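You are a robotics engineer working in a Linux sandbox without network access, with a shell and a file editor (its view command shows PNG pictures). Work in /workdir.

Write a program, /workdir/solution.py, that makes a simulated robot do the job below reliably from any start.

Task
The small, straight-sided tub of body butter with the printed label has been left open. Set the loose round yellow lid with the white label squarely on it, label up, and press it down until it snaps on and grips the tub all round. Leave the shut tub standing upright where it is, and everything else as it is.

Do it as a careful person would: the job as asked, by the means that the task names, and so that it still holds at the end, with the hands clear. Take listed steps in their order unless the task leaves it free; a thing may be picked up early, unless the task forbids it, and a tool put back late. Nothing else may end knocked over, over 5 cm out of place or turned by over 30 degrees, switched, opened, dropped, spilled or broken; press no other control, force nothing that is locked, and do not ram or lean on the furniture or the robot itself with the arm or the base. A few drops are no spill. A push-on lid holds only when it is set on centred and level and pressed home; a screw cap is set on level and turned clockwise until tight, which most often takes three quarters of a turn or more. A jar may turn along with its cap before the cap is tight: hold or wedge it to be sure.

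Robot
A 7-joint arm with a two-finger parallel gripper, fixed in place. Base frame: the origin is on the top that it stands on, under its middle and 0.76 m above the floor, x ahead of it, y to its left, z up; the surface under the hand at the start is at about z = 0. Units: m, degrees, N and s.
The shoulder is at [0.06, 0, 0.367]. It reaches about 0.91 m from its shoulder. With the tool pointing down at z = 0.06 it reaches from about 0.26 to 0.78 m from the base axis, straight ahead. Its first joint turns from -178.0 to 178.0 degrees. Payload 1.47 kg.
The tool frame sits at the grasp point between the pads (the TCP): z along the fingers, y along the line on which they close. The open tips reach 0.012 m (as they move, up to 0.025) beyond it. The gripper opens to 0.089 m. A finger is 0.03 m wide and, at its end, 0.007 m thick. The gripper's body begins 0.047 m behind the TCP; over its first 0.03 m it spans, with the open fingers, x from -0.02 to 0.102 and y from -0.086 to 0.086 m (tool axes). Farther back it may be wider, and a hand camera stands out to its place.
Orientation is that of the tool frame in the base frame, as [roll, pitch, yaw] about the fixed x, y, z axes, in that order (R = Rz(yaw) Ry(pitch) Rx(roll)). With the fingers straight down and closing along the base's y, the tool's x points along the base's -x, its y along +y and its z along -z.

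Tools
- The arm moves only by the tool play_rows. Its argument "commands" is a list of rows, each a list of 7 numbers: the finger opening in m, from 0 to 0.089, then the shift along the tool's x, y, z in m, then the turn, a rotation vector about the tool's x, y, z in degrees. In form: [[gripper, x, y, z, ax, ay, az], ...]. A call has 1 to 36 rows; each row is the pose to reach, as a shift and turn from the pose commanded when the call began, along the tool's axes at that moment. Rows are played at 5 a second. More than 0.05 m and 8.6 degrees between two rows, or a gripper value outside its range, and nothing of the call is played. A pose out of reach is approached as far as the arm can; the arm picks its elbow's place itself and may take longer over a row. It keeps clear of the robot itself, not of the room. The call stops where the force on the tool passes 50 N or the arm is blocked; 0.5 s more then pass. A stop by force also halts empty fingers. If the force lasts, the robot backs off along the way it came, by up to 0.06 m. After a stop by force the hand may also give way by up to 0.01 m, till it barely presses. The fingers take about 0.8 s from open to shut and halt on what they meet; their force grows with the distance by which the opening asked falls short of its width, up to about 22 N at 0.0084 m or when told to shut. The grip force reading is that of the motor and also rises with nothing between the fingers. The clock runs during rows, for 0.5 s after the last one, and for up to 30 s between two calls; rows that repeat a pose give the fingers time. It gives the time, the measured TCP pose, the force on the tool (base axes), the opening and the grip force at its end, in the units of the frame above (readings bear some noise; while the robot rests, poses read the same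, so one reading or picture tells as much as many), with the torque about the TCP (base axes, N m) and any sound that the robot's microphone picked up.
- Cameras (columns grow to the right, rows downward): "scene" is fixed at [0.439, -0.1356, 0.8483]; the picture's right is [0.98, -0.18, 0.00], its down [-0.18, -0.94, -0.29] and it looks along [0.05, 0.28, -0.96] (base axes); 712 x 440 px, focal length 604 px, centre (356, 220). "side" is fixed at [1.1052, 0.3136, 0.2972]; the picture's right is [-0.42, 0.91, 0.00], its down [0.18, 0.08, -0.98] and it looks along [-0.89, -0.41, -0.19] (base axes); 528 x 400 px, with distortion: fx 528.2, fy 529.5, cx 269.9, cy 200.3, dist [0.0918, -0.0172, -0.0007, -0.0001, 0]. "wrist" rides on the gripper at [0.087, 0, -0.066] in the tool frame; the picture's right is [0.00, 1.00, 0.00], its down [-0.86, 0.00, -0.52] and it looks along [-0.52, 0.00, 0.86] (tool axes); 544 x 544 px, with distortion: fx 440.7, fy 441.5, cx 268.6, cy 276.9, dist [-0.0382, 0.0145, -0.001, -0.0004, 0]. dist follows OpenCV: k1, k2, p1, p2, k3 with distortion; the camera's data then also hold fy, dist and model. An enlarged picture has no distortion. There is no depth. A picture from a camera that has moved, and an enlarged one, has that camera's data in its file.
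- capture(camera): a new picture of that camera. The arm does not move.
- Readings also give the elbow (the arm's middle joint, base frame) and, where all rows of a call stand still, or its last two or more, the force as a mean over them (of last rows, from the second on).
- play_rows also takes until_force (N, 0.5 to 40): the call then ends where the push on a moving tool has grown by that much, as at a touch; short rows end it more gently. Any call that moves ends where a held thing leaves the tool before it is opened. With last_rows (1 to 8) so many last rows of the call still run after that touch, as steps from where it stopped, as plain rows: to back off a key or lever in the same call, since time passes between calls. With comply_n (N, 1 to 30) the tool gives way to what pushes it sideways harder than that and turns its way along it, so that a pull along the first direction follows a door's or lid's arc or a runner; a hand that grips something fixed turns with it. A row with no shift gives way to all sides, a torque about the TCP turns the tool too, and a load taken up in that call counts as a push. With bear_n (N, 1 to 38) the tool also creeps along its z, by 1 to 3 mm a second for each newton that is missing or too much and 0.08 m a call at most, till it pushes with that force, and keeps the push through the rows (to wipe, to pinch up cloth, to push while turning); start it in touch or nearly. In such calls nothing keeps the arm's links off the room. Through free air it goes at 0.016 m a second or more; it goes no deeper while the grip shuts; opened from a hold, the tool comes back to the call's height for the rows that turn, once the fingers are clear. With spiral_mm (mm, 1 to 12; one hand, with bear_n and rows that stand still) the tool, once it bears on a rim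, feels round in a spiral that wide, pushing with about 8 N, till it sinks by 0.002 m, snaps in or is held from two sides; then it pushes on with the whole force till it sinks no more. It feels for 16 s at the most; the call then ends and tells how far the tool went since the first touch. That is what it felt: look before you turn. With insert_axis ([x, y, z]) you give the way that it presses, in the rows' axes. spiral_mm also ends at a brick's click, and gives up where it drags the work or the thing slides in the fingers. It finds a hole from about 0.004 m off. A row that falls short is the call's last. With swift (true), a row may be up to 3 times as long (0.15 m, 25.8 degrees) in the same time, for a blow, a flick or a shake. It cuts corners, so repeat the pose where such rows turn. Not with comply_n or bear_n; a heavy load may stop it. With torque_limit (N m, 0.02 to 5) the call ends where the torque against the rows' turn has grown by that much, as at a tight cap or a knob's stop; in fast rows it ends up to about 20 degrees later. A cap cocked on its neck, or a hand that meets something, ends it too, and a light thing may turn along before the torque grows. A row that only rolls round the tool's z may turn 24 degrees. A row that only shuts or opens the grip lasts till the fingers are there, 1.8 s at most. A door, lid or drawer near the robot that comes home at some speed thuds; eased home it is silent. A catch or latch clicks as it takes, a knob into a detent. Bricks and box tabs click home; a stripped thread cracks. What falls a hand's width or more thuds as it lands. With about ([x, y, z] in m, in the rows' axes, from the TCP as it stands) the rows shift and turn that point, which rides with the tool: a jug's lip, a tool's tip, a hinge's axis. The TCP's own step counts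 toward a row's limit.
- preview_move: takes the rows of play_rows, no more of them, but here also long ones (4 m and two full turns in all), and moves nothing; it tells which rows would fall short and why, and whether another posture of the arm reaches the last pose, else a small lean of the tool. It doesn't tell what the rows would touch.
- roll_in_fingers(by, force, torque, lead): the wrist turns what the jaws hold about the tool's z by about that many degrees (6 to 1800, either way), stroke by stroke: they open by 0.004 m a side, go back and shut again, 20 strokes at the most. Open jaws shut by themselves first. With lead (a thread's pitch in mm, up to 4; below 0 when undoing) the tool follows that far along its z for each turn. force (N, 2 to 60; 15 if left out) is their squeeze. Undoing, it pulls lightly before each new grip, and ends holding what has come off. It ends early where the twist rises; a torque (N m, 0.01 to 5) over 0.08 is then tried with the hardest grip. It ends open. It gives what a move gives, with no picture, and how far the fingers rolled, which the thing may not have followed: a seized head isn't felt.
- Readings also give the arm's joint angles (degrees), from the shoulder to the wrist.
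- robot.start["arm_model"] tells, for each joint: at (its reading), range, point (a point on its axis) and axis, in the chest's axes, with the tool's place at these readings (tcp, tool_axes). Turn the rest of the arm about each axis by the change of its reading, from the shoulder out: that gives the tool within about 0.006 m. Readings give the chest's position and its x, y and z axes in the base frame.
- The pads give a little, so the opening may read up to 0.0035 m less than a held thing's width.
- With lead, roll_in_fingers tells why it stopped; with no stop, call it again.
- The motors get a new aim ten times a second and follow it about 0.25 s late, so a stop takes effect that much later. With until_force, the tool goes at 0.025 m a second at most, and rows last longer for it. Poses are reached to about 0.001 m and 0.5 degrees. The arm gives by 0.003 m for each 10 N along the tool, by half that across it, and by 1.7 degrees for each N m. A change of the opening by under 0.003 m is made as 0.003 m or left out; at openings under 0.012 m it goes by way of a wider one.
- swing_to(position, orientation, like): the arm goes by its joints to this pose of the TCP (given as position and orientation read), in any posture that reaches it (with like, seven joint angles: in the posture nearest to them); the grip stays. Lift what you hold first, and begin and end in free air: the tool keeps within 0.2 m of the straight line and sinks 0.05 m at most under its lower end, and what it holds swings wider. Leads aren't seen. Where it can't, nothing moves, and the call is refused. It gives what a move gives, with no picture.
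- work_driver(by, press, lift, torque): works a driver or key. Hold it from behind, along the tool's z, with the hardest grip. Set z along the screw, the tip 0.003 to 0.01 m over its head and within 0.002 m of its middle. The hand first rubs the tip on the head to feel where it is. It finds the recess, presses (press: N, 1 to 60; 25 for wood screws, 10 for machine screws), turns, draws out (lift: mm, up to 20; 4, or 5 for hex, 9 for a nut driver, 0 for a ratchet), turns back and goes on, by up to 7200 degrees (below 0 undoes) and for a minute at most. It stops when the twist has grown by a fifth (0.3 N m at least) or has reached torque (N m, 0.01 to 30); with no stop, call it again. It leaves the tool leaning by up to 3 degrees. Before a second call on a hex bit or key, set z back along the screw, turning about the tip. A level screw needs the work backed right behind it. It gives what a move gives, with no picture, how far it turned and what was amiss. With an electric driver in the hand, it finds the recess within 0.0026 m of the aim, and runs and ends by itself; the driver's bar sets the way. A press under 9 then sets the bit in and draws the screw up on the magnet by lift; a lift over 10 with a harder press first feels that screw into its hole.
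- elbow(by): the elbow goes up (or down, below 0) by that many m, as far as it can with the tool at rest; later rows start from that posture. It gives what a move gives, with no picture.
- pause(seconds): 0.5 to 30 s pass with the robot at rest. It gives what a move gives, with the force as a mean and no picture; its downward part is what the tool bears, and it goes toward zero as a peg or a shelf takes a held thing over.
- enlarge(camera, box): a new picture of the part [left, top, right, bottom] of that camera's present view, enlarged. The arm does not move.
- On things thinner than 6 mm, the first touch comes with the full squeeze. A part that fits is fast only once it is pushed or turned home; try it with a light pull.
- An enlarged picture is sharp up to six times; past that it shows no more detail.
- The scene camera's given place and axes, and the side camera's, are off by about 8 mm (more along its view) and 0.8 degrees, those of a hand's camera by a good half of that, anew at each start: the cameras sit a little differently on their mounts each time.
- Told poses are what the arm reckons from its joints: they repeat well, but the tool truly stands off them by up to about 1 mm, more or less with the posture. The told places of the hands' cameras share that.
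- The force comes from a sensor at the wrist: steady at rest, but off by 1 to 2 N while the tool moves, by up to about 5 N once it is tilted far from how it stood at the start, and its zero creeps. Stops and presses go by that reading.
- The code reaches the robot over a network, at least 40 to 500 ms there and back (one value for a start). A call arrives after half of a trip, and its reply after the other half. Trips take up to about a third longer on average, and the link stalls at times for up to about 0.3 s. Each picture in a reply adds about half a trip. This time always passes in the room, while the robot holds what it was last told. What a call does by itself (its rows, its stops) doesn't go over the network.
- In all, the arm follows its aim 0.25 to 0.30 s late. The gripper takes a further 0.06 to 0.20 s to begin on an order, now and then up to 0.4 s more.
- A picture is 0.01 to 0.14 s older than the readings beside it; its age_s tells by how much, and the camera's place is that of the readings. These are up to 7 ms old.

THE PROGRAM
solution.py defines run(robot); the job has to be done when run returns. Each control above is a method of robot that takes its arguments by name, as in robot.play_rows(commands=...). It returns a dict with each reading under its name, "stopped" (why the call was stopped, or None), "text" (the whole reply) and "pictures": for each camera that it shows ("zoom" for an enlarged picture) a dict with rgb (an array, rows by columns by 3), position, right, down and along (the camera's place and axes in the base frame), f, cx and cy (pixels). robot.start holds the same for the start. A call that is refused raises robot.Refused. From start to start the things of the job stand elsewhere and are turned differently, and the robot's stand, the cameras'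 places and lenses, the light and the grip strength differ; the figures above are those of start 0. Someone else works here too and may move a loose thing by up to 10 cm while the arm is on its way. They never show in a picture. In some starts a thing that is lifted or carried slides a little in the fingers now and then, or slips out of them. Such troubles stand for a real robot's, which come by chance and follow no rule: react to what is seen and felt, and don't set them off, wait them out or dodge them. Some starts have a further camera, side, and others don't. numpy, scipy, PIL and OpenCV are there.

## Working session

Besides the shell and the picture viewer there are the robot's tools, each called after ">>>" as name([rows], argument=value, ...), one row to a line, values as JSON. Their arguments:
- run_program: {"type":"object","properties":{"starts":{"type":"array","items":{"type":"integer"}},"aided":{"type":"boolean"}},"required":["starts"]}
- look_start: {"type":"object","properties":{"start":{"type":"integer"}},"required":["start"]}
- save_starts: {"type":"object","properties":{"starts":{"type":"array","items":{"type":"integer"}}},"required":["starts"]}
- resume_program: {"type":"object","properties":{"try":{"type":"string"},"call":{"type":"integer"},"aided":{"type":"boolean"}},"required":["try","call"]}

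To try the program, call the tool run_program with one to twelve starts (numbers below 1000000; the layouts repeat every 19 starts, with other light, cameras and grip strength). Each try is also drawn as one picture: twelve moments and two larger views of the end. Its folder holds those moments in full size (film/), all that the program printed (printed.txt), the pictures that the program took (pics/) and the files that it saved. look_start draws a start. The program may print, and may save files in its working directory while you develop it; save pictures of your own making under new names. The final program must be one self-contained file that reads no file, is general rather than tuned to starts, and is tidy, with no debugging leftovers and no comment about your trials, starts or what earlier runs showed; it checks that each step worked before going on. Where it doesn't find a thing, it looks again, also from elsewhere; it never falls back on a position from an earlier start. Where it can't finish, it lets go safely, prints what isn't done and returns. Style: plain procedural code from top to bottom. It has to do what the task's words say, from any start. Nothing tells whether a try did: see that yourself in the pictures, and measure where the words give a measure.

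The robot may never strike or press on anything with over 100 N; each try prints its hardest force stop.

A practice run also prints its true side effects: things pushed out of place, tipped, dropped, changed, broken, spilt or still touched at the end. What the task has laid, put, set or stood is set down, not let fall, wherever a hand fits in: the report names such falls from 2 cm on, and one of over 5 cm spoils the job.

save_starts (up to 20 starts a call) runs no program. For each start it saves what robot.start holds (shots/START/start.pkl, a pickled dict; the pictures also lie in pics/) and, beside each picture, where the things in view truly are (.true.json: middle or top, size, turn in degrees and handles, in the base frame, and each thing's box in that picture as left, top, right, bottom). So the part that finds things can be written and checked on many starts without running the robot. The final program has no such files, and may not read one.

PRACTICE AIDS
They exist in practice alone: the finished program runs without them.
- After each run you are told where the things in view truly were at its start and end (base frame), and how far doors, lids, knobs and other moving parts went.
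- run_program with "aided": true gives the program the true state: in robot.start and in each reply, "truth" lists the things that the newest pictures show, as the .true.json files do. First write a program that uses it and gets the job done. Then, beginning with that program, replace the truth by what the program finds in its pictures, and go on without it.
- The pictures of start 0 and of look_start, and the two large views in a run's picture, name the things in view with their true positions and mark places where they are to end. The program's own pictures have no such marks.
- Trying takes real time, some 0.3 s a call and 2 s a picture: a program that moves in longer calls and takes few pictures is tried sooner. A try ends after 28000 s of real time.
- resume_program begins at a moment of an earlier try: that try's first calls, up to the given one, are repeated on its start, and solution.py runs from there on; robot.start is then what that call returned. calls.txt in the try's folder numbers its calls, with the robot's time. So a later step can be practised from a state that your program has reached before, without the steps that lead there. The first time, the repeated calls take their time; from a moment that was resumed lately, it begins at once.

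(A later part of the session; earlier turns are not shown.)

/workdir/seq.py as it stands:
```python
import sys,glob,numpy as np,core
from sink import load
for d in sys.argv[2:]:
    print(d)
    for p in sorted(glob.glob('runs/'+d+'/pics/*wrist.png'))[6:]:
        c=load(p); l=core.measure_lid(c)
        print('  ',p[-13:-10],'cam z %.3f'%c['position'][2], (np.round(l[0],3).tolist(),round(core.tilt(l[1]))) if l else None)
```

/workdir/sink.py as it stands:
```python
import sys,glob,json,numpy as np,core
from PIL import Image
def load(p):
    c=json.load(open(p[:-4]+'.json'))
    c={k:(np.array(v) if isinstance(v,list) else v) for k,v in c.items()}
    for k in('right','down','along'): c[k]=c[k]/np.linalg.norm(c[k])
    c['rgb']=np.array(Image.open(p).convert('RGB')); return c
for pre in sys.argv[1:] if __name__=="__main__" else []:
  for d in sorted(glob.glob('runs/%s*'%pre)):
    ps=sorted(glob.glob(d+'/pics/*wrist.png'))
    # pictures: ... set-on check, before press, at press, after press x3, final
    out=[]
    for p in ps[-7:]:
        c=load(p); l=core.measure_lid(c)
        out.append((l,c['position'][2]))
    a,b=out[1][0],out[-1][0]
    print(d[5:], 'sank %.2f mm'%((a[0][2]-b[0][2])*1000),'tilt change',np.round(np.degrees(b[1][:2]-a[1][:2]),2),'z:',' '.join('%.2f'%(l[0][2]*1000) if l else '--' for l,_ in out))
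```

>>> run_program(starts=[8000,8001,8002,8003,8004,8005,8006,8007,8008,8009])

```text
start 8000: the program ran to its end; ended at 118 s after 65 calls; force stops 0; side effects: none; picture: runs/072_start8000/film.png
truly, at the start (base frame, m): body butter middle [0.613, 0.069, 0.025], turned -148.0 degrees; glue bottle cap middle [0.243, 0.488, 0.164], turned 20.0 degrees; glue bottle middle [0.243, 0.488, 0.125], turned 20.0 degrees; white earphone case lid middle [0.325, 0.35, 0.021], turned to -0.0 degrees (shut 0.0, open 115.0); lilac pill case lid middle [0.322, 0.498, 0.062], turned to -0.0 degrees (shut 0.0, open 115.0); white earphone case middle [0.325, 0.35, 0.007], turned 25.0 degrees; cream pot lid middle [0.243, 0.488, 0.075], turned 0.0 degrees; yellow duck figure middle [0.317, 0.438, 0.028], turned 30.0 degrees; yellow highlighter cap middle [0.307, 0.251, 0.007], turned 172.0 degrees; lilac pill case middle [0.322, 0.498, 0.049], turned 6.0 degrees; pink keepsake box lid middle [0.327, 0.498, 0.038], turned to -0.0 degrees (shut 0.0, open 115.0); pink highlighter cap middle [0.277, 0.246, 0.007], turned 177.0 degrees; panda figure middle [0.413, 0.489, 0.039], turned 0.0 degrees; highlighter middle [0.3, 0.206, 0.008], turned 172.0 degrees; green highlighter cap middle [0.247, 0.24, 0.007], turned -178.0 degrees; highlighter middle [0.274, 0.2, 0.008], turned 177.0 degrees
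truly, at the end (base frame, m): body butter middle [0.613, 0.069, 0.025], turned -147.0 degrees; lid middle [0.613, 0.069, 0.048], turned -4.0 degrees; crusted cream lip oil cap middle [0.765, 0.259, 0.008], turned 171.0 degrees; crusted cream lip oil middle [0.769, 0.283, 0.008], turned 171.0 degrees; highlighter middle [0.3, 0.206, 0.008], turned 172.0 degrees; yellow highlighter cap middle [0.307, 0.251, 0.007], turned 172.0 degrees; highlighter middle [0.274, 0.2, 0.008], turned 177.0 degrees; pink highlighter cap middle [0.277, 0.246, 0.007], turned 177.0 degrees; highlighter middle [0.248, 0.194, 0.008], turned -178.0 degrees; white earphone case lid middle [0.325, 0.35, 0.021], turned to -0.0 degrees (shut 0.0, open 115.0); white earphone case middle [0.325, 0.35, 0.007], turned 25.0 degrees; green highlighter cap middle [0.247, 0.24, 0.007], turned -178.0 degrees
truly, parts that move: white earphone case lid turns from 0 (shut) to 115 (open) degrees: -0 at the start, -0 to -0 on the way, -0 at the end; lilac pill case lid turns from 0 (shut) to 115 (open) degrees: -0 at the start, -0 to -0 on the way, -0 at the end; pink keepsake box lid turns from 0 (shut) to 115 (open) degrees: -0 at the start, -0 to -0 on the way, -0 at the end
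At a light pull the lid bears 1.5 N.
Done: the lid is snapped onto the tub.

start 8001: the program ran to its end; ended at 118 s after 65 calls; force stops 0; side effects: none; picture: runs/072_start8001/film.png
truly, at the start (base frame, m): body butter middle [0.612, 0.077, 0.025], turned 112.0 degrees; glue bottle cap middle [0.243, 0.488, 0.164], turned 20.0 degrees; white earphone case lid middle [0.325, 0.35, 0.021], turned to -0.0 degrees (shut 0.0, open 115.0); yellow highlighter cap middle [0.307, 0.251, 0.007], turned 172.0 degrees; pink highlighter cap middle [0.277, 0.246, 0.007], turned 177.0 degrees; glue bottle middle [0.243, 0.488, 0.125], turned 20.0 degrees; green highlighter cap middle [0.247, 0.24, 0.007], turned -178.0 degrees; white earphone case middle [0.325, 0.35, 0.007], turned 25.0 degrees; highlighter middle [0.3, 0.206, 0.008], turned 172.0 degrees; highlighter middle [0.274, 0.2, 0.008], turned 177.0 degrees; highlighter middle [0.248, 0.194, 0.008], turned -178.0 degrees; cream pot lid middle [0.243, 0.488, 0.075], turned 0.0 degrees; yellow duck figure middle [0.317, 0.438, 0.028], turned 30.0 degrees; lilac pill case lid middle [0.322, 0.498, 0.062], turned to -0.0 degrees (shut 0.0, open 115.0); black felt pen cap middle [0.131, 0.49, 0.114], turned 0.0 degrees; lilac pill case middle [0.322, 0.498, 0.049], turned 6.0 degrees
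truly, at the end (base frame, m): body butter middle [0.614, 0.077, 0.025], turned 112.0 degrees; lid middle [0.614, 0.077, 0.048], turned 12.0 degrees; crusted cream lip oil cap middle [0.765, 0.259, 0.008], turned 171.0 degrees; crusted white lip tint cap middle [0.784, 0.261, 0.006], turned 172.0 degrees; long red black-cap lip gloss cap middle [0.808, 0.265, 0.008], turned 173.0 degrees; short pink black-cap lip gloss cap middle [0.822, 0.248, 0.008], turned 173.0 degrees; pink-cap lip gloss cap middle [0.84, 0.234, 0.007], turned 176.0 degrees; crusted cream lip oil middle [0.769, 0.283, 0.008], turned 171.0 degrees; crusted white lip tint middle [0.788, 0.287, 0.006], turned 172.0 degrees; frosted-cap lip tint cap middle [0.858, 0.253, 0.009], turned 176.0 degrees; short pink black-cap lip gloss middle [0.825, 0.272, 0.008], turned 173.0 degrees; long red black-cap lip gloss middle [0.811, 0.29, 0.008], turned 173.0 degrees; pink-cap lip gloss middle [0.842, 0.262, 0.007], turned 176.0 degrees; frosted-cap lip tint middle [0.86, 0.277, 0.009], turned 176.0 degrees; highlighter middle [0.3, 0.206, 0.008], turned 172.0 degrees; yellow highlighter cap middle [0.307, 0.251, 0.007], turned 172.0 degrees
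truly, parts that move: white earphone case lid turns from 0 (shut) to 115 (open) degrees: -0 at the start, -0 to -0 on the way, -0 at the end; lilac pill case lid turns from 0 (shut) to 115 (open) degrees: -0 at the start, -0 to -0 on the way, -0 at the end; pink keepsake box lid turns from 0 (shut) to 115 (open) degrees: -0 at the start, -0 to -0 on the way, -0 at the end
At a light pull the lid bears 1.7 N.
Done: the lid is snapped onto the tub.

start 8002: the program ran to its end; ended at 130 s after 76 calls; force stops 0; side effects: none; picture: runs/072_start8002/film.png
truly, at the start (base frame, m): body butter middle [0.469, 0.278, 0.025], turned 43.0 degrees; glue bottle cap middle [0.243, 0.538, 0.164], turned 20.0 degrees; glue bottle middle [0.243, 0.538, 0.125], turned 20.0 degrees; white earphone case lid middle [0.325, 0.4, 0.021], turned to -0.0 degrees (shut 0.0, open 115.0); white earphone case middle [0.325, 0.4, 0.007], turned 25.0 degrees; cream pot lid middle [0.243, 0.538, 0.075], turned 0.0 degrees; lilac pill case lid middle [0.322, 0.548, 0.062], turned to -0.0 degrees (shut 0.0, open 115.0); yellow duck figure middle [0.317, 0.488, 0.028], turned 30.0 degrees; yellow highlighter cap middle [0.307, 0.301, 0.007], turned 172.0 degrees; lilac pill case middle [0.322, 0.548, 0.049], turned 6.0 degrees; pink highlighter cap middle [0.277, 0.296, 0.007], turned 177.0 degrees; pink keepsake box lid middle [0.327, 0.548, 0.038], turned to -0.0 degrees (shut 0.0, open 115.0); green highlighter cap middle [0.247, 0.29, 0.007], turned -178.0 degrees; cream-collared pot middle [0.243, 0.538, 0.038], turned 0.0 degrees; highlighter middle [0.3, 0.256, 0.008], turned 172.0 degrees; black felt pen cap middle [0.131, 0.54, 0.114], turned 0.0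 degrees
truly, at the end (base frame, m): body butter middle [0.468, 0.276, 0.025], turned 44.0 degrees; lid middle [0.468, 0.276, 0.048], turned 31.0 degrees; yellow highlighter cap middle [0.307, 0.301, 0.007], turned 172.0 degrees; highlighter middle [0.3, 0.256, 0.008], turned 172.0 degrees; white earphone case lid middle [0.325, 0.4, 0.021], turned to -0.0 degrees (shut 0.0, open 115.0); white earphone case middle [0.325, 0.4, 0.007], turned 25.0 degrees; pink highlighter cap middle [0.277, 0.296, 0.007], turned 177.0 degrees; highlighter middle [0.274, 0.25, 0.008], turned 177.0 degrees; green highlighter cap middle [0.247, 0.29, 0.007], turned -178.0 degrees; highlighter middle [0.248, 0.244, 0.008], turned -178.0 degrees; yellow duck figure middle [0.317, 0.488, 0.028], turned 30.0 degrees; panda figure middle [0.413, 0.539, 0.039], turned 0.0 degrees; lilac pill case lid middle [0.322, 0.548, 0.062], turned to -0.0 degrees (shut 0.0, open 115.0); lilac pill case middle [0.322, 0.548, 0.049], turned 6.0 degrees; pink keepsake box lid middle [0.327, 0.548, 0.038], turned to -0.0 degrees (shut 0.0, open 115.0); small white dish middle [0.177, 0.33, 0.015], turned 0.0 degrees
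truly, parts that move: white earphone case lid turns from 0 (shut) to 115 (open) degrees: -0 at the start, -0 to -0 on the way, -0 at the end; lilac pill case lid turns from 0 (shut) to 115 (open) degrees: -0 at the start, -0 to -0 on the way, -0 at the end; pink keepsake box lid turns from 0 (shut) to 115 (open) degrees: -0 at the start, -0 to -0 on the way, -0 at the end
At a light pull the lid bears 1.7 N.
Done: the lid is snapped onto the tub.

start 8003: the program ran to its end; ended at 109 s after 65 calls; force stops 0; side effects: none; picture: runs/072_start8003/film.png
truly, at the start (base frame, m): body butter middle [0.428, 0.126, 0.025], turned 68.0 degrees; highlighter middle [0.3, 0.256, 0.008], turned 172.0 degrees; yellow highlighter cap middle [0.307, 0.301, 0.007], turned 172.0 degrees; highlighter middle [0.274, 0.25, 0.008], turned 177.0 degrees; pink highlighter cap middle [0.277, 0.296, 0.007], turned 177.0 degrees; highlighter middle [0.248, 0.244, 0.008], turned -178.0 degrees; green highlighter cap middle [0.247, 0.29, 0.007], turned -178.0 degrees; white earphone case lid middle [0.325, 0.4, 0.021], turned to -0.0 degrees (shut 0.0, open 115.0); white earphone case middle [0.325, 0.4, 0.007], turned 25.0 degrees; glue bottle cap middle [0.243, 0.538, 0.164], turned 20.0 degrees; yellow duck figure middle [0.317, 0.488, 0.028], turned 30.0 degrees; sponge middle [0.13, 0.17, 0.013]; glue bottle middle [0.243, 0.538, 0.125], turned 20.0 degrees; lilac pill case lid middle [0.322, 0.548, 0.062], turned to -0.0 degrees (shut 0.0, open 115.0); cream pot lid middle [0.243, 0.538, 0.075], turned 0.0 degrees; lilac pill case middle [0.322, 0.548, 0.049], turned 6.0 degrees
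truly, at the end (base frame, m): body butter middle [0.427, 0.125, 0.025], turned 68.0 degrees; lid middle [0.427, 0.125, 0.048], turned 17.0 degrees; highlighter middle [0.3, 0.256, 0.008], turned 172.0 degrees; highlighter middle [0.274, 0.25, 0.008], turned 177.0 degrees; highlighter middle [0.248, 0.244, 0.008], turned -178.0 degrees; yellow highlighter cap middle [0.307, 0.301, 0.007], turned 172.0 degrees; pink highlighter cap middle [0.277, 0.296, 0.007], turned 177.0 degrees; green highlighter cap middle [0.247, 0.29, 0.007], turned -178.0 degrees; white earphone case lid middle [0.325, 0.4, 0.021], turned to -0.0 degrees (shut 0.0, open 115.0); white earphone case middle [0.325, 0.4, 0.007], turned 25.0 degrees; sponge middle [0.13, 0.17, 0.013]; yellow duck figure middle [0.317, 0.488, 0.028], turned 30.0 degrees; crusted cream lip oil cap middle [0.765, 0.309, 0.008], turned 171.0 degrees; crusted white lip tint cap middle [0.784, 0.311, 0.006], turned 172.0 degrees; crusted cream lip oil middle [0.769, 0.333, 0.008], turned 171.0 degrees; panda figure middle [0.413, 0.539, 0.039], turned 0.0 degrees
truly, parts that move: white earphone case lid turns from 0 (shut) to 115 (open) degrees: -0 at the start, -0 to -0 on the way, -0 at the end; lilac pill case lid turns from 0 (shut) to 115 (open) degrees: -0 at the start, -0 to -0 on the way, -0 at the end; pink keepsake box lid turns from 0 (shut) to 115 (open) degrees: -0 at the start, -0 to -0 on the way, -0 at the end
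At a light pull the lid bears 1.9 N.
Done: the lid is snapped onto the tub.

start 8004: the program ran to its end; ended at 112 s after 64 calls; force stops 0; side effects: none; picture: runs/072_start8004/film.png
truly, at the start (base frame, m): body butter middle [0.569, 0.156, 0.025], turned -166.0 degrees; lid middle [0.5, 0.02, 0.005], turned 0.0 degrees; highlighter middle [0.25, 0.256, 0.008], turned 172.0 degrees; highlighter middle [0.224, 0.25, 0.008], turned 177.0 degrees; yellow highlighter cap middle [0.257, 0.301, 0.007], turned 172.0 degrees; highlighter middle [0.198, 0.244, 0.008], turned -178.0 degrees; pink highlighter cap middle [0.227, 0.296, 0.007], turned 177.0 degrees; green highlighter cap middle [0.197, 0.29, 0.007], turned -178.0 degrees; crusted cream lip oil cap middle [0.715, 0.309, 0.008], turned 171.0 degrees; white earphone case lid middle [0.275, 0.4, 0.021], turned to -0.0 degrees (shut 0.0, open 115.0)
truly, at the end (base frame, m): body butter middle [0.569, 0.156, 0.025], turned -166.0 degrees; lid middle [0.569, 0.156, 0.048], turned 14.0 degrees; crusted cream lip oil cap middle [0.715, 0.309, 0.008], turned 171.0 degrees; crusted white lip tint cap middle [0.734, 0.311, 0.006], turned 172.0 degrees; long red black-cap lip gloss cap middle [0.758, 0.315, 0.008], turned 173.0 degrees; crusted cream lip oil middle [0.719, 0.333, 0.008], turned 171.0 degrees; short pink black-cap lip gloss cap middle [0.772, 0.298, 0.008], turned 173.0 degrees; pink-cap lip gloss cap middle [0.79, 0.284, 0.007], turned 176.0 degrees; crusted white lip tint middle [0.738, 0.337, 0.006], turned 172.0 degrees; frosted-cap lip tint cap middle [0.808, 0.303, 0.009], turned 176.0 degrees; short pink black-cap lip gloss middle [0.775, 0.322, 0.008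], turned 173.0 degrees; long red black-cap lip gloss middle [0.761, 0.34, 0.008], turned 173.0 degrees; pink-cap lip gloss middle [0.792, 0.312, 0.007], turned 176.0 degrees; frosted-cap lip tint middle [0.81, 0.327, 0.009], turned 176.0 degrees; highlighter middle [0.25, 0.256, 0.008], turned 172.0 degrees; yellow highlighter cap middle [0.257, 0.301, 0.007], turned 172.0 degrees
truly, parts that move: white earphone case lid turns from 0 (shut) to 115 (open) degrees: -0 at the start, -0 to -0 on the way, -0 at the end
At a light pull the lid bears 1.6 N.
Done: the lid is snapped onto the tub.

start 8005: the program ran to its end; ended at 135 s after 64 calls; force stops 0; side effects: none; picture: runs/072_start8005/film.png
truly, at the start (base frame, m): body butter middle [0.59, 0.264, 0.025], turned 145.0 degrees; highlighter middle [0.3, 0.206, 0.008], turned 172.0 degrees; highlighter middle [0.274, 0.2, 0.008], turned 177.0 degrees; highlighter middle [0.248, 0.194, 0.008], turned -178.0 degrees; yellow highlighter cap middle [0.307, 0.251, 0.007], turned 172.0 degrees; pink highlighter cap middle [0.277, 0.246, 0.007], turned 177.0 degrees; green highlighter cap middle [0.247, 0.24, 0.007], turned -178.0 degrees; sponge middle [0.13, 0.12, 0.013]; white earphone case lid middle [0.325, 0.35, 0.021], turned to -0.0 degrees (shut 0.0, open 115.0); white earphone case middle [0.325, 0.35, 0.007], turned 25.0 degrees; small white dish middle [0.13, 0.237, 0.015], turned 0.0 degrees; lid middle [0.55, -0.03, 0.005], turned 0.0 degrees; glue bottle cap middle [0.243, 0.488, 0.164], turned 20.0 degrees; yellow duck figure middle [0.317, 0.438, 0.028], turned 30.0 degrees; glue bottle middle [0.243, 0.488, 0.125], turned 20.0 degrees; cream pot lid middle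 [0.243, 0.488, 0.075], turned 0.0 degrees
truly, at the end (base frame, m): body butter middle [0.591, 0.263, 0.025], turned 145.0 degrees; lid middle [0.591, 0.263, 0.048], turned 30.0 degrees; crusted cream lip oil cap middle [0.765, 0.259, 0.008], turned 171.0 degrees; crusted cream lip oil middle [0.769, 0.283, 0.008], turned 171.0 degrees; crusted white lip tint cap middle [0.784, 0.261, 0.006], turned 172.0 degrees; white earphone case lid middle [0.325, 0.35, 0.021], turned to -0.0 degrees (shut 0.0, open 115.0); panda figure middle [0.413, 0.489, 0.039], turned 0.0 degrees; white earphone case middle [0.325, 0.35, 0.007], turned 25.0 degrees; yellow highlighter cap middle [0.307, 0.251, 0.007], turned 172.0 degrees; highlighter middle [0.3, 0.206, 0.008], turned 172.0 degrees; pink highlighter cap middle [0.277, 0.246, 0.007], turned 177.0 degrees; yellow duck figure middle [0.317, 0.438, 0.028], turned 30.0 degrees; highlighter middle [0.274, 0.2, 0.008], turned 177.0 degrees; lilac pill case lid middle [0.322, 0.498, 0.062], turned to -0.0 degrees (shut 0.0, open 115.0); pink keepsake box lid middle [0.327, 0.498, 0.038], turned to -0.0 degrees (shut 0.0, open 115.0); lilac pill case middle [0.322, 0.498, 0.049], turned 6.0 degrees
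truly, parts that move: white earphone case lid turns from 0 (shut) to 115 (open) degrees: -0 at the start, -0 to -0 on the way, -0 at the end; lilac pill case lid turns from 0 (shut) to 115 (open) degrees: -0 at the start, -0 to -0 on the way, -0 at the end; pink keepsake box lid turns from 0 (shut) to 115 (open) degrees: -0 at the start, -0 to -0 on the way, -0 at the end
At a light pull the lid bears 1.7 N.
Done: the lid is snapped onto the tub.

start 8006: the program ran to its end; ended at 128 s after 65 calls; force stops 0; side effects: none; picture: runs/072_start8006/film.png
truly, at the start (base frame, m): body butter middle [0.291, 0.074, 0.025], turned -58.0 degrees; sponge middle [0.424, -0.17, 0.013]; highlighter middle [0.288, -0.139, 0.008], turned -43.0 degrees; face cloth middle [0.603, -0.326, 0.003], its own corners [[0.777, -0.321, 0.007], [0.613, -0.16, 0.003], [0.445, -0.326, 0.004], [0.61, -0.487, 0.003]], 100% lying open; highlighter middle [0.266, -0.125, 0.008], turned -48.0 degrees; highlighter middle [0.243, -0.11, 0.008], turned -53.0 degrees; green highlighter cap middle [0.257, -0.172, 0.007], turned -43.0 degrees; pink highlighter cap middle [0.231, -0.155, 0.007], turned -48.0 degrees; yellow highlighter cap middle [0.207, -0.137, 0.007], turned -53.0 degrees; cotton bud box lid middle [0.41, -0.453, 0.018], turned 143.0 degrees; cotton bud box middle [0.41, -0.453, 0.009], turned 143.0 degrees; small white dish middle [0.238, -0.356, 0.015], turned 135.0 degrees
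truly, at the end (base frame, m): body butter middle [0.29, 0.075, 0.025], turned -59.0 degrees; lid middle [0.289, 0.075, 0.049], turned 70.0 degrees; highlighter middle [0.243, -0.11, 0.008], turned -53.0 degrees; highlighter middle [0.266, -0.125, 0.008], turned -48.0 degrees; highlighter middle [0.288, -0.139, 0.008], turned -43.0 degrees; sponge middle [0.424, -0.17, 0.013]; yellow highlighter cap middle [0.207, -0.137, 0.007], turned -53.0 degrees; pink highlighter cap middle [0.231, -0.155, 0.007], turned -48.0 degrees; green highlighter cap middle [0.257, -0.172, 0.007], turned -43.0 degrees; white earphone case lid middle [0.124, -0.194, 0.021], turned to -0.0 degrees (shut 0.0, open 115.0); white earphone case middle [0.124, -0.194, 0.007], turned 160.0 degrees
truly, parts that move: white earphone case lid turns from 0 (shut) to 115 (open) degrees: -0 at the start, -0 to -0 on the way, -0 at the end
At a light pull the lid bears 2.0 N.
Done: the lid is snapped onto the tub.

start 8007: the program ran to its end; ended at 117 s after 64 calls; force stops 0; side effects: none; picture: runs/072_start8007/film.png
truly, at the start (base frame, m): body butter middle [0.457, 0.115, 0.025], turned 44.0 degrees; lid middle [0.5, 0.02, 0.005], turned 0.0 degrees; highlighter middle [0.25, 0.256, 0.008], turned 172.0 degrees; yellow highlighter cap middle [0.257, 0.301, 0.007], turned 172.0 degrees; crusted cream lip oil cap middle [0.715, 0.309, 0.008], turned 171.0 degrees; white earphone case lid middle [0.275, 0.4, 0.021], turned to -0.0 degrees (shut 0.0, open 115.0); highlighter middle [0.224, 0.25, 0.008], turned 177.0 degrees; crusted white lip tint cap middle [0.734, 0.311, 0.006], turned 172.0 degrees; crusted cream lip oil middle [0.719, 0.333, 0.008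], turned 171.0 degrees; pink highlighter cap middle [0.227, 0.296, 0.007], turned 177.0 degrees; white earphone case middle [0.275, 0.4, 0.007], turned 25.0 degrees; long red black-cap lip gloss cap middle [0.758, 0.315, 0.008], turned 173.0 degrees; crusted white lip tint middle [0.738, 0.337, 0.006], turned 172.0 degrees; highlighter middle [0.198, 0.244, 0.008], turned -178.0 degrees; green highlighter cap middle [0.197, 0.29, 0.007], turned -178.0 degrees; short pink black-cap lip gloss cap middle [0.772, 0.298, 0.008], turned 173.0 degrees
truly, at the end (base frame, m): body butter middle [0.455, 0.115, 0.025], turned 43.0 degrees; lid middle [0.455, 0.115, 0.048], turned 44.0 degrees; highlighter middle [0.25, 0.256, 0.008], turned 172.0 degrees; highlighter middle [0.224, 0.25, 0.008], turned 177.0 degrees; yellow highlighter cap middle [0.257, 0.301, 0.007], turned 172.0 degrees; highlighter middle [0.198, 0.244, 0.008], turned -178.0 degrees; pink highlighter cap middle [0.227, 0.296, 0.007], turned 177.0 degrees; green highlighter cap middle [0.197, 0.29, 0.007], turned -178.0 degrees; crusted cream lip oil cap middle [0.715, 0.309, 0.008], turned 171.0 degrees; crusted white lip tint cap middle [0.734, 0.311, 0.006], turned 172.0 degrees; white earphone case lid middle [0.275, 0.4, 0.021], turned to -0.0 degrees (shut 0.0, open 115.0); white earphone case middle [0.275, 0.4, 0.007], turned 25.0 degrees; crusted cream lip oil middle [0.719, 0.333, 0.008], turned 171.0 degrees; long red black-cap lip gloss cap middle [0.758, 0.315, 0.008], turned 173.0 degrees; short pink black-cap lip gloss cap middle [0.772, 0.298, 0.008], turned 173.0 degrees; pink-cap lip gloss cap middle [0.79, 0.284, 0.007], turned 176.0 degrees
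truly, parts that move: white earphone case lid turns from 0 (shut) to 115 (open) degrees: -0 at the start, -0 to -0 on the way, -0 at the end; lilac pill case lid turns from 0 (shut) to 115 (open) degrees: -0 at the start, -0 to -0 on the way, -0 at the end
At a light pull the lid bears 1.8 N.
Done: the lid is snapped onto the tub.

start 8008: the program ran to its end; ended at 116 s after 68 calls; force stops 0; side effects: none; picture: runs/072_start8008/film.png
truly, at the start (base frame, m): body butter middle [0.31, 0.071, 0.025], turned 98.0 degrees; sponge middle [0.424, -0.17, 0.013]; face cloth middle [0.603, -0.326, 0.003], its own corners [[0.777, -0.321, 0.007], [0.613, -0.16, 0.003], [0.445, -0.326, 0.004], [0.61, -0.487, 0.003]], 100% lying open; highlighter middle [0.288, -0.139, 0.008], turned -43.0 degrees; highlighter middle [0.266, -0.125, 0.008], turned -48.0 degrees; green highlighter cap middle [0.257, -0.172, 0.007], turned -43.0 degrees; highlighter middle [0.243, -0.11, 0.008], turned -53.0 degrees; pink highlighter cap middle [0.231, -0.155, 0.007], turned -48.0 degrees; small white dish middle [0.271, -0.323, 0.015], turned 135.0 degrees; cotton bud box lid middle [0.41, -0.453, 0.018], turned 143.0 degrees; yellow highlighter cap middle [0.207, -0.137, 0.007], turned -53.0 degrees; cotton bud box middle [0.41, -0.453, 0.009], turned 143.0 degrees
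truly, at the end (base frame, m): body butter middle [0.308, 0.07, 0.025], turned 97.0 degrees; lid middle [0.308, 0.07, 0.048], turned 51.0 degrees; highlighter middle [0.243, -0.11, 0.008], turned -53.0 degrees; highlighter middle [0.266, -0.125, 0.008], turned -48.0 degrees; highlighter middle [0.288, -0.139, 0.008], turned -43.0 degrees; sponge middle [0.424, -0.17, 0.013]; pink highlighter cap middle [0.231, -0.155, 0.007], turned -48.0 degrees; green highlighter cap middle [0.257, -0.172, 0.007], turned -43.0 degrees
truly, parts that move: white earphone case lid turns from 0 (shut) to 115 (open) degrees: -0 at the start, -0 to -0 on the way, -0 at the end
At a light pull the lid bears 1.8 N.
Done: the lid is snapped onto the tub.

start 8009: the program ran to its end; ended at 112 s after 64 calls; force stops 0; side effects: none; picture: runs/072_start8009/film.png
truly, at the start (base frame, m): body butter middle [0.451, 0.083, 0.025], turned 113.0 degrees; highlighter middle [0.3, 0.256, 0.008], turned 172.0 degrees; highlighter middle [0.274, 0.25, 0.008], turned 177.0 degrees; highlighter middle [0.248, 0.244, 0.008], turned -178.0 degrees; yellow highlighter cap middle [0.307, 0.301, 0.007], turned 172.0 degrees; pink highlighter cap middle [0.277, 0.296, 0.007], turned 177.0 degrees; green highlighter cap middle [0.247, 0.29, 0.007], turned -178.0 degrees; lid middle [0.55, 0.02, 0.005], turned 0.0 degrees; sponge middle [0.13, 0.17, 0.013]; white earphone case lid middle [0.325, 0.4, 0.021], turned to -0.0 degrees (shut 0.0, open 115.0); white earphone case middle [0.325, 0.4, 0.007], turned 25.0 degrees; yellow duck figure middle [0.317, 0.488, 0.028], turned 30.0 degrees; glue bottle cap middle [0.243, 0.538, 0.164], turned 20.0 degrees
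truly, at the end (base frame, m): body butter middle [0.45, 0.082, 0.025], turned 113.0 degrees; lid middle [0.45, 0.082, 0.048], turned 3.0 degrees; highlighter middle [0.3, 0.256, 0.008], turned 172.0 degrees; highlighter middle [0.274, 0.25, 0.008], turned 177.0 degrees; highlighter middle [0.248, 0.244, 0.008], turned -178.0 degrees; yellow highlighter cap middle [0.307, 0.301, 0.007], turned 172.0 degrees; pink highlighter cap middle [0.277, 0.296, 0.007], turned 177.0 degrees; green highlighter cap middle [0.247, 0.29, 0.007], turned -178.0 degrees; sponge middle [0.13, 0.17, 0.013]; white earphone case lid middle [0.325, 0.4, 0.021], turned to -0.0 degrees (shut 0.0, open 115.0); white earphone case middle [0.325, 0.4, 0.007], turned 25.0 degrees; crusted cream lip oil cap middle [0.765, 0.309, 0.008], turned 171.0 degrees; crusted white lip tint cap middle [0.784, 0.311, 0.006], turned 172.0 degrees; crusted cream lip oil middle [0.769, 0.333, 0.008], turned 171.0 degrees; long red black-cap lip gloss cap middle [0.808, 0.315, 0.008], turned 173.0 degrees
truly, parts that move: white earphone case lid turns from 0 (shut) to 115 (open) degrees: -0 at the start, -0 to -0 on the way, -0 at the end
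At a light pull the lid bears 1.9 N.
Done: the lid is snapped onto the tub.
```

```bash
cd /workdir && python sink.py 072; python seq.py x 072_start8006 072_start8002; cat runs/072_start8006/calls.txt | cut -c1-220 | tail -40; ls runs/072_start8006 runs/072_start8006/film
```

```text
072_start8000 sank 1.44 mm tilt change [-0.05 -0.01] z: 52.97 53.04 -- 51.77 51.63 51.68 51.61
072_start8001 sank 1.04 mm tilt change [0.08 0.  ] z: 47.97 47.93 -- 46.76 46.55 46.76 46.89
072_start8002 sank 1.26 mm tilt change [ 0.02 -0.08] z: 42.26 42.00 -- 40.97 40.66 40.74 40.74
072_start8003 sank 1.45 mm tilt change [-0.   -0.02] z: 40.02 40.36 -- 38.85 38.99 38.71 38.91
072_start8004 sank 0.98 mm tilt change [0.05 0.03] z: 52.68 52.36 -- 51.42 51.55 51.43 51.37
072_start8005 sank 1.49 mm tilt change [-0.01  0.06] z: 39.13 39.35 -- -- 37.88 37.94 37.86
072_start8006 sank 0.20 mm tilt change [-0.03 -0.02] z: 44.45 45.28 -- 44.34 44.49 44.52 45.08
072_start8007 sank 1.17 mm tilt change [ 0.05 -0.02] z: 44.01 43.89 -- 42.76 42.58 42.64 42.73
072_start8008 sank 1.42 mm tilt change [-0.11 -0.  ] z: 41.36 41.83 -- 40.54 40.39 40.14 40.41
072_start8009 sank 1.44 mm tilt change [-0.06 -0.06] z: 42.08 42.00 -- 40.77 40.66 40.84 40.56
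072_start8006
   021 cam z 0.236 None
   024 cam z 0.236 ([0.229, 0.225, 0.0], 0)
   025 cam z 0.236 ([0.229, 0.225, 0.0], 0)
   027 cam z 0.157 ([0.234, 0.224, -0.0], 0)
   031 cam z 0.086 ([0.234, 0.225, -0.0], 0)
   037 cam z 0.172 ([0.31, 0.186, 0.086], 1)
   042 cam z 0.171 ([0.283, 0.072, 0.084], 0)
   051 cam z 0.130 ([0.28, 0.071, 0.044], 1)
   056 cam z 0.237 ([0.28, 0.071, 0.045], 0)
   061 cam z 0.150 None
   066 cam z 0.166 ([0.281, 0.071, 0.044], 0)
   069 cam z 0.162 ([0.281, 0.071, 0.044], 0)
   073 cam z 0.131 ([0.282, 0.072, 0.045], 0)
   084 cam z 0.237 ([0.281, 0.071, 0.045], 0)
072_start8002
   021 cam z 0.237 None
   024 cam z 0.235 ([0.551, 0.019, -0.003], 0)
   025 cam z 0.235 ([0.551, 0.019, -0.003], 0)
   027 cam z 0.157 ([0.551, 0.019, -0.003], 0)
   031 cam z 0.086 ([0.551, 0.019, -0.003], 0)
   036 cam z 0.172 ([0.495, 0.201, 0.083], 1)
   041 cam z 0.169 ([0.471, 0.277, 0.081], 0)
   049 cam z 0.129 ([0.469, 0.276, 0.045], 3)
   050 cam z 0.129 ([0.469, 0.276, 0.045], 3)
   055 cam z 0.170 ([0.471, 0.278, 0.081], 0)
   063 cam z 0.131 ([0.467, 0.274, 0.042], 0)
   068 cam z 0.237 ([0.467, 0.274, 0.042], 0)
   073 cam z 0.150 None
   078 cam z 0.167 ([0.469, 0.275, 0.041], 0)
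   080 cam z 0.160 ([0.469, 0.275, 0.041], 0)
   084 cam z 0.130 ([0.469, 0.275, 0.041], 0)
   095 cam z 0.236 ([0.469, 0.275, 0.041], 0)
26 46.2 s play_rows
27 48.6 s play_rows
28 51.7 s play_rows
29 52.0 s capture
30 54.7 s play_rows
31 60.8 s play_rows
32 63.2 s play_rows
33 63.5 s capture
34 66.3 s play_rows
35 70.2 s play_rows
36 73.0 s play_rows
37 77.8 s play_rows
38 79.4 s play_rows
39 79.7 s capture
40 82.7 s play_rows
41 84.9 s play_rows
42 86.9 s play_rows
43 87.2 s capture
44 89.5 s play_rows
45 92.3 s play_rows
46 94.7 s play_rows
47 95.0 s capture
48 97.8 s play_rows
49 99.6 s play_rows
50 101.9 s play_rows
51 102.1 s capture
52 103.7 s play_rows
53 104.0 s capture
54 106.4 s play_rows
55 109.9 s play_rows
56 110.2 s capture
57 112.1 s pause
58 113.7 s play_rows
59 115.6 s play_rows
60 117.3 s pause
61 120.0 s play_rows
62 123.0 s play_rows
63 125.3 s play_rows
64 127.4 s play_rows
65 127.7 s capture
runs/072_start8006:
calls.txt
film
film.png
pics
printed.txt
solution.py

runs/072_start8006/film:
00_0s.png
01_13s.png
02_25s.png
03_33s.png
04_46s.png
05_61s.png
06_73s.png
07_85s.png
08_98s.png
09_104s.png
10_117s.png
11_128s.png
```

View /workdir/runs/072_start8006/film.png

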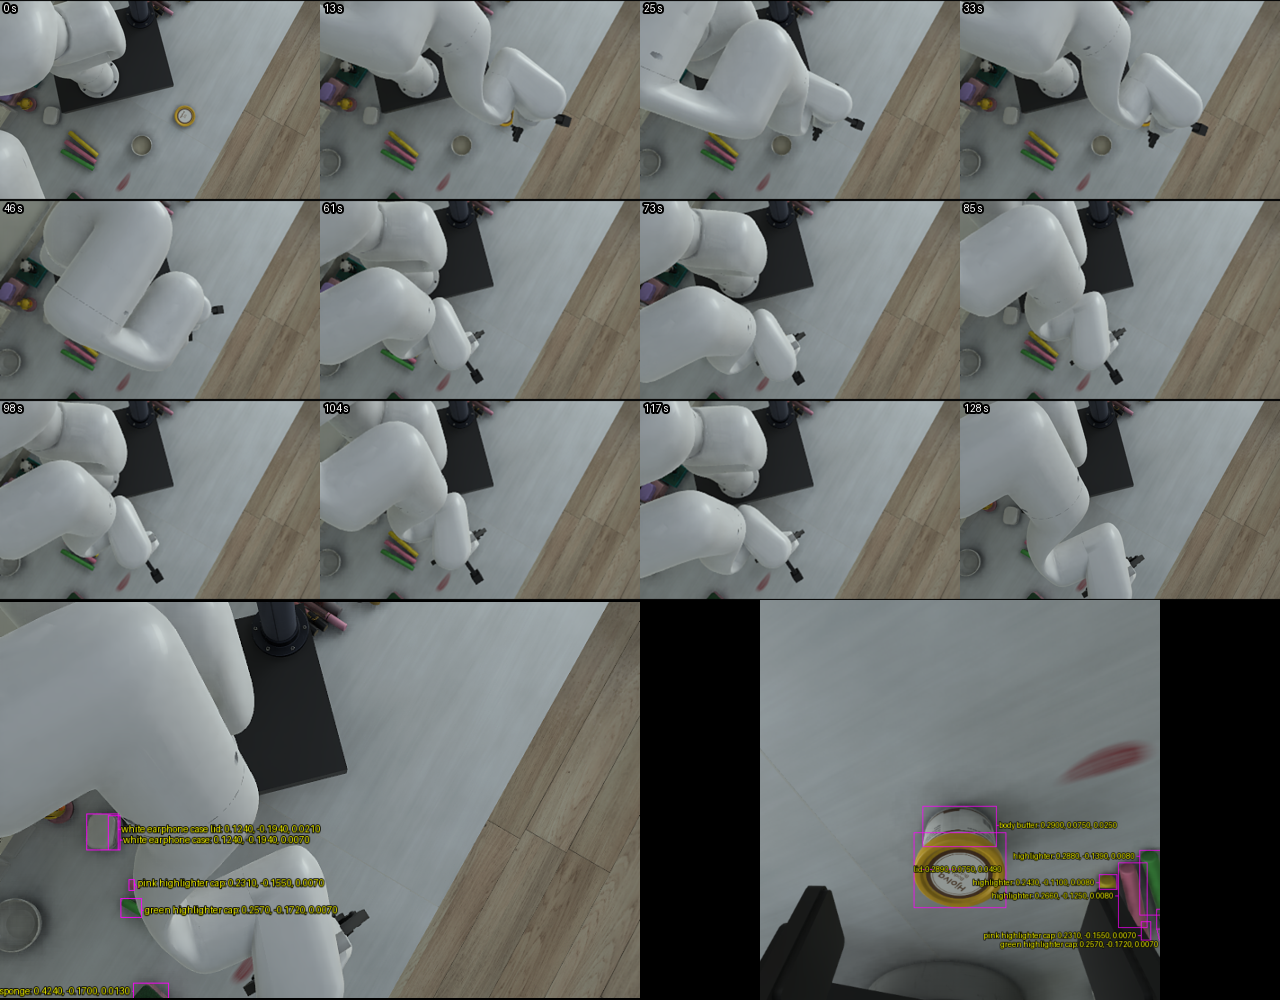

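```bash
cd /workdir && cat > solution.py <<'E'
def run(robot):
    print(robot.start["text"])
E
```

```text
(no output)
```

>>> resume_program(try="072_start8006", call=48)

```text
start 8006: the program ran to its end; ended at 98 s after 0 calls; force stops 0; side effects: body butter/cap is still touched; picture: runs/073_start8006/film.png
truly, at the start (base frame, m): body butter middle [0.291, 0.074, 0.025], turned -58.0 degrees; sponge middle [0.424, -0.17, 0.013]; highlighter middle [0.288, -0.139, 0.008], turned -43.0 degrees; face cloth middle [0.603, -0.326, 0.003], its own corners [[0.777, -0.321, 0.007], [0.613, -0.16, 0.003], [0.445, -0.326, 0.004], [0.61, -0.487, 0.003]], 100% lying open; highlighter middle [0.266, -0.125, 0.008], turned -48.0 degrees; highlighter middle [0.243, -0.11, 0.008], turned -53.0 degrees; green highlighter cap middle [0.257, -0.172, 0.007], turned -43.0 degrees; pink highlighter cap middle [0.231, -0.155, 0.007], turned -48.0 degrees; yellow highlighter cap middle [0.207, -0.137, 0.007], turned -53.0 degrees; cotton bud box lid middle [0.41, -0.453, 0.018], turned 143.0 degrees; cotton bud box middle [0.41, -0.453, 0.009], turned 143.0 degrees; small white dish middle [0.238, -0.356, 0.015], turned 135.0 degrees
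truly, at the end (base frame, m): body butter middle [0.29, 0.075, 0.025], turned -59.0 degrees; lid middle [0.289, 0.075, 0.049], turned 70.0 degrees; highlighter middle [0.243, -0.11, 0.008], turned -53.0 degrees; highlighter middle [0.266, -0.125, 0.008], turned -48.0 degrees; highlighter middle [0.288, -0.139, 0.008], turned -43.0 degrees; yellow highlighter cap middle [0.207, -0.137, 0.007], turned -53.0 degrees; pink highlighter cap middle [0.231, -0.155, 0.007], turned -48.0 degrees; green highlighter cap middle [0.257, -0.172, 0.007], turned -43.0 degrees; sponge middle [0.424, -0.17, 0.013]; small white dish middle [0.238, -0.356, 0.015], turned 135.0 degrees
truly, parts that move: white earphone case lid turns from 0 (shut) to 115 (open) degrees: -0 at the start, -0 to -0 on the way, -0 at the end
time: 97.8
position: [0.289, 0.0758, 0.0784]
orientation: [179.8, 0.2, 17.9]
force: [-1.5, -0.4, 5.0]
ft_torque: [0.02, 0.02, -0.02]
opening: 0.0
grasp_force: 15.9
joint angles: [-16.9, 1.1, 32.6, 173.7, -8.7, 5.6, 6.5]
elbow: [0.116, 0.0131, 0.659]
joints allow a turn about the tool's z of: [170.0, -120.0]
chest position: [0.0001, 0.0, 0.367]
chest axes: [[1.0, 0.0, 0.0001], [0.0, 1.0, 0.0], [-0.0001, 0.0, 1.0]]
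stopped in row 9: the force on the tool changed by as much as was asked; the commanded pose now lies on the row's line, as far along as the tool got
```

>>> resume_program(try="072_start8006", call=40)

```text
start 8006: the program ran to its end; ended at 83 s after 0 calls; force stops 0; side effects: none; picture: runs/074_start8006/film.png
truly, at the start (base frame, m): body butter middle [0.291, 0.074, 0.025], turned -58.0 degrees; sponge middle [0.424, -0.17, 0.013]; highlighter middle [0.288, -0.139, 0.008], turned -43.0 degrees; face cloth middle [0.603, -0.326, 0.003], its own corners [[0.777, -0.321, 0.007], [0.613, -0.16, 0.003], [0.445, -0.326, 0.004], [0.61, -0.487, 0.003]], 100% lying open; highlighter middle [0.266, -0.125, 0.008], turned -48.0 degrees; highlighter middle [0.243, -0.11, 0.008], turned -53.0 degrees; green highlighter cap middle [0.257, -0.172, 0.007], turned -43.0 degrees; pink highlighter cap middle [0.231, -0.155, 0.007], turned -48.0 degrees; yellow highlighter cap middle [0.207, -0.137, 0.007], turned -53.0 degrees; cotton bud box lid middle [0.41, -0.453, 0.018], turned 143.0 degrees; cotton bud box middle [0.41, -0.453, 0.009], turned 143.0 degrees; small white dish middle [0.238, -0.356, 0.015], turned 135.0 degrees
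truly, at the end (base frame, m): body butter middle [0.288, 0.075, 0.025], turned -59.0 degrees; lid middle [0.288, 0.075, 0.049], turned 70.0 degrees; highlighter middle [0.243, -0.11, 0.008], turned -53.0 degrees; highlighter middle [0.266, -0.125, 0.008], turned -48.0 degrees; highlighter middle [0.288, -0.139, 0.008], turned -43.0 degrees; yellow highlighter cap middle [0.207, -0.137, 0.007], turned -53.0 degrees; pink highlighter cap middle [0.231, -0.155, 0.007], turned -48.0 degrees; green highlighter cap middle [0.257, -0.172, 0.007], turned -43.0 degrees; sponge middle [0.424, -0.17, 0.013]; yellow duck figure middle [0.067, -0.262, 0.028], turned 165.0 degrees; small white dish middle [0.238, -0.356, 0.015], turned 135.0 degrees; panda figure middle [-0.036, -0.23, 0.039], turned 135.0 degrees
truly, parts that move: white earphone case lid turns from 0 (shut) to 115 (open) degrees: -0 at the start, -0 to -0 on the way, -0 at the end
time: 82.7
position: [0.2874, 0.0748, 0.0633]
orientation: [-179.8, 0.1, 18.0]
force: [-0.2, 0.0, -0.2]
mean force: [0.07, 0.09, 0.38]
ft_torque: [0.0, -0.03, -0.01]
opening: 0.0888
grasp_force: 0.0
joint angles: [-3.5, 7.6, 9.7, 171.2, -39.3, 1.8, 27.5]
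elbow: [0.1509, 0.0031, 0.6508]
joints allow a turn about the tool's z of: [220.0, -230.0]
chest position: [0.0001, 0.0, 0.367]
chest axes: [[1.0, 0.0, 0.0], [0.0, 1.0, 0.0], [0.0, 0.0, 1.0]]
heard: snap
```

```bash
cd /workdir && cat > solution.py <<'E'
def run(robot):
    def st(t,r): print(t,r['time'],r['position'],r['orientation'],r['force'],r.get('mean force'),r['ft_torque'],r['opening'],r['grasp_force'],[round(j,1) for j in r['joint angles']],r.get('heard'),(r.get('stopped') or '')[:40])
    st('start',robot.start)
    st('pause',robot.pause(seconds=1.0))
    for w in (0.064,0.068,0.072,0.076,0.089):
        st(w,robot.play_rows(commands=[[w,0,0,0,0,0,0]]))
E
```

```text
(no output)
```

>>> resume_program(try="072_start8006", call=38)

```text
start 8006: the program ran to its end; ended at 89 s after 6 calls; force stops 0; side effects: none; picture: runs/075_start8006/film.png
truly, at the start (base frame, m): body butter middle [0.291, 0.074, 0.025], turned -58.0 degrees; sponge middle [0.424, -0.17, 0.013]; highlighter middle [0.288, -0.139, 0.008], turned -43.0 degrees; face cloth middle [0.603, -0.326, 0.003], its own corners [[0.777, -0.321, 0.007], [0.613, -0.16, 0.003], [0.445, -0.326, 0.004], [0.61, -0.487, 0.003]], 100% lying open; highlighter middle [0.266, -0.125, 0.008], turned -48.0 degrees; highlighter middle [0.243, -0.11, 0.008], turned -53.0 degrees; green highlighter cap middle [0.257, -0.172, 0.007], turned -43.0 degrees; pink highlighter cap middle [0.231, -0.155, 0.007], turned -48.0 degrees; yellow highlighter cap middle [0.207, -0.137, 0.007], turned -53.0 degrees; cotton bud box lid middle [0.41, -0.453, 0.018], turned 143.0 degrees; cotton bud box middle [0.41, -0.453, 0.009], turned 143.0 degrees; small white dish middle [0.238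, -0.356, 0.015], turned 135.0 degrees
truly, at the end (base frame, m): body butter middle [0.288, 0.075, 0.025], turned -59.0 degrees; lid middle [0.288, 0.075, 0.049], turned 70.0 degrees; highlighter middle [0.243, -0.11, 0.008], turned -53.0 degrees; highlighter middle [0.266, -0.125, 0.008], turned -48.0 degrees; highlighter middle [0.288, -0.139, 0.008], turned -43.0 degrees; yellow highlighter cap middle [0.207, -0.137, 0.007], turned -53.0 degrees; pink highlighter cap middle [0.231, -0.155, 0.007], turned -48.0 degrees; green highlighter cap middle [0.257, -0.172, 0.007], turned -43.0 degrees; sponge middle [0.424, -0.17, 0.013]; yellow duck figure middle [0.067, -0.262, 0.028], turned 165.0 degrees; small white dish middle [0.238, -0.356, 0.015], turned 135.0 degrees; panda figure middle [-0.036, -0.23, 0.039], turned 135.0 degrees
truly, parts that move: white earphone case lid turns from 0 (shut) to 115 (open) degrees: -0 at the start, -0 to -0 on the way, -0 at the end
start 79.4 [0.2875, 0.0748, 0.0634] [-179.9, 0.1, 18.0] [0.4, -0.1, 3.3] None [0.05, 0.03, -0.01] 0.0716 21.8 [-3.5, 7.6, 9.7, 171.2, -39.3, 1.8, 27.5] None stopped in row 4: the force on the tool 
pause 81.2 [0.2874, 0.0748, 0.0634] [-179.9, 0.1, 18.0] [0.4, 0.1, 3.2] [0.18, 0.13, 3.31] [0.03, 0.05, -0.02] 0.0716 22.3 [-3.5, 7.6, 9.8, 171.2, -39.3, 1.9, 27.5] None 
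0.064 82.2 [0.2874, 0.0748, 0.0634] [-179.9, 0.1, 18.0] [0.3, 0.2, 3.3] [0.09, 0.15, 3.46] [0.02, 0.03, 0.0] 0.0716 21.6 [-3.5, 7.6, 9.8, 171.2, -39.3, 1.9, 27.5] None 
0.068 83.7 [0.2873, 0.0748, 0.0633] [-179.8, 0.1, 18.0] [0.0, 0.1, 1.4] [0.21, 0.13, 1.85] [0.01, 0.01, 0.0] 0.0716 9.7 [-3.7, 7.6, 9.9, 171.2, -39.2, 1.8, 27.3] None 
0.072 85.4 [0.288, 0.0746, 0.0631] [-179.8, 0.1, 18.0] [-0.1, 0.3, -0.4] [0.04, 0.2, 0.1] [-0.01, -0.02, -0.01] 0.072 0.2 [-3.9, 7.8, 10.0, 171.1, -39.0, 1.8, 27.1] snap 
0.076 86.9 [0.288, 0.0746, 0.063] [-179.8, 0.1, 18.0] [0.0, 0.0, -0.3] [0.01, 0.05, -0.32] [0.0, -0.01, -0.01] 0.076 0.0 [-3.8, 7.8, 10.0, 171.1, -39.1, 1.8, 27.2] None 
0.089 88.4 [0.288, 0.0746, 0.0631] [-179.8, 0.1, 18.0] [0.1, 0.0, -0.1] [-0.01, 0.01, -0.33] [0.0, 0.01, -0.01] 0.0888 0.1 [-3.8, 7.8, 10.0, 171.1, -39.1, 1.8, 27.2] None
```

```bash
cd /workdir && cat > rel.py <<'E'
import sys
dx,dz=float(sys.argv[1]),float(sys.argv[2])
open('solution.py','w').write('''def run(robot):
    def st(t,r): print(t,r['time'],r['position'],r['orientation'],r.get('mean force') or r['force'],r['ft_torque'],r['opening'],r['grasp_force'],r.get('heard'),(r.get('stopped') or '')[:40])
    st('start',robot.start)
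    st('move',robot.play_rows(commands=[[0.06,%r,0,%r,0,0,0]]*4))
    st('open',robot.play_rows(commands=[[w,0,0,0,0,0,0] for w in (0.064,0.068,0.072,0.076,0.089,0.089)]))
'''%(dx,-dz))
E
python rel.py 0 0.0008
```

```text
(no output)
```

>>> resume_program(try="072_start8006", call=38)

```text
start 8006: the program ran to its end; ended at 84 s after 2 calls; force stops 0; side effects: none; picture: runs/076_start8006/film.png
truly, at the start (base frame, m): body butter middle [0.291, 0.074, 0.025], turned -58.0 degrees; sponge middle [0.424, -0.17, 0.013]; highlighter middle [0.288, -0.139, 0.008], turned -43.0 degrees; face cloth middle [0.603, -0.326, 0.003], its own corners [[0.777, -0.321, 0.007], [0.613, -0.16, 0.003], [0.445, -0.326, 0.004], [0.61, -0.487, 0.003]], 100% lying open; highlighter middle [0.266, -0.125, 0.008], turned -48.0 degrees; highlighter middle [0.243, -0.11, 0.008], turned -53.0 degrees; green highlighter cap middle [0.257, -0.172, 0.007], turned -43.0 degrees; pink highlighter cap middle [0.231, -0.155, 0.007], turned -48.0 degrees; yellow highlighter cap middle [0.207, -0.137, 0.007], turned -53.0 degrees; cotton bud box lid middle [0.41, -0.453, 0.018], turned 143.0 degrees; cotton bud box middle [0.41, -0.453, 0.009], turned 143.0 degrees; small white dish middle [0.238, -0.356, 0.015], turned 135.0 degrees
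truly, at the end (base frame, m): body butter middle [0.288, 0.075, 0.025], turned -59.0 degrees; lid middle [0.288, 0.075, 0.049], turned 70.0 degrees; highlighter middle [0.243, -0.11, 0.008], turned -53.0 degrees; highlighter middle [0.266, -0.125, 0.008], turned -48.0 degrees; highlighter middle [0.288, -0.139, 0.008], turned -43.0 degrees; yellow highlighter cap middle [0.207, -0.137, 0.007], turned -53.0 degrees; pink highlighter cap middle [0.231, -0.155, 0.007], turned -48.0 degrees; green highlighter cap middle [0.257, -0.172, 0.007], turned -43.0 degrees; sponge middle [0.424, -0.17, 0.013]; small white dish middle [0.238, -0.356, 0.015], turned 135.0 degrees; panda figure middle [-0.036, -0.23, 0.039], turned 135.0 degrees
start 79.4 [0.2875, 0.0748, 0.0634] [-179.9, 0.1, 18.0] [0.4, -0.1, 3.3] [0.05, 0.03, -0.01] 0.0716 21.8 None stopped in row 4: the force on the tool 
move 81.0 [0.2873, 0.0749, 0.064] [-179.9, 0.1, 18.0] [0.11, 0.37, -0.22] [-0.02, -0.01, 0.0] 0.0716 21.8 None 
open 84.2 [0.2873, 0.0749, 0.0639] [-179.9, 0.1, 18.0] [0.06, 0.42, -0.36] [-0.07, -0.01, 0.0] 0.0888 0.1 None
```

```bash
cd /workdir && python rel.py 0.0008 0
```

```text
(no output)
```

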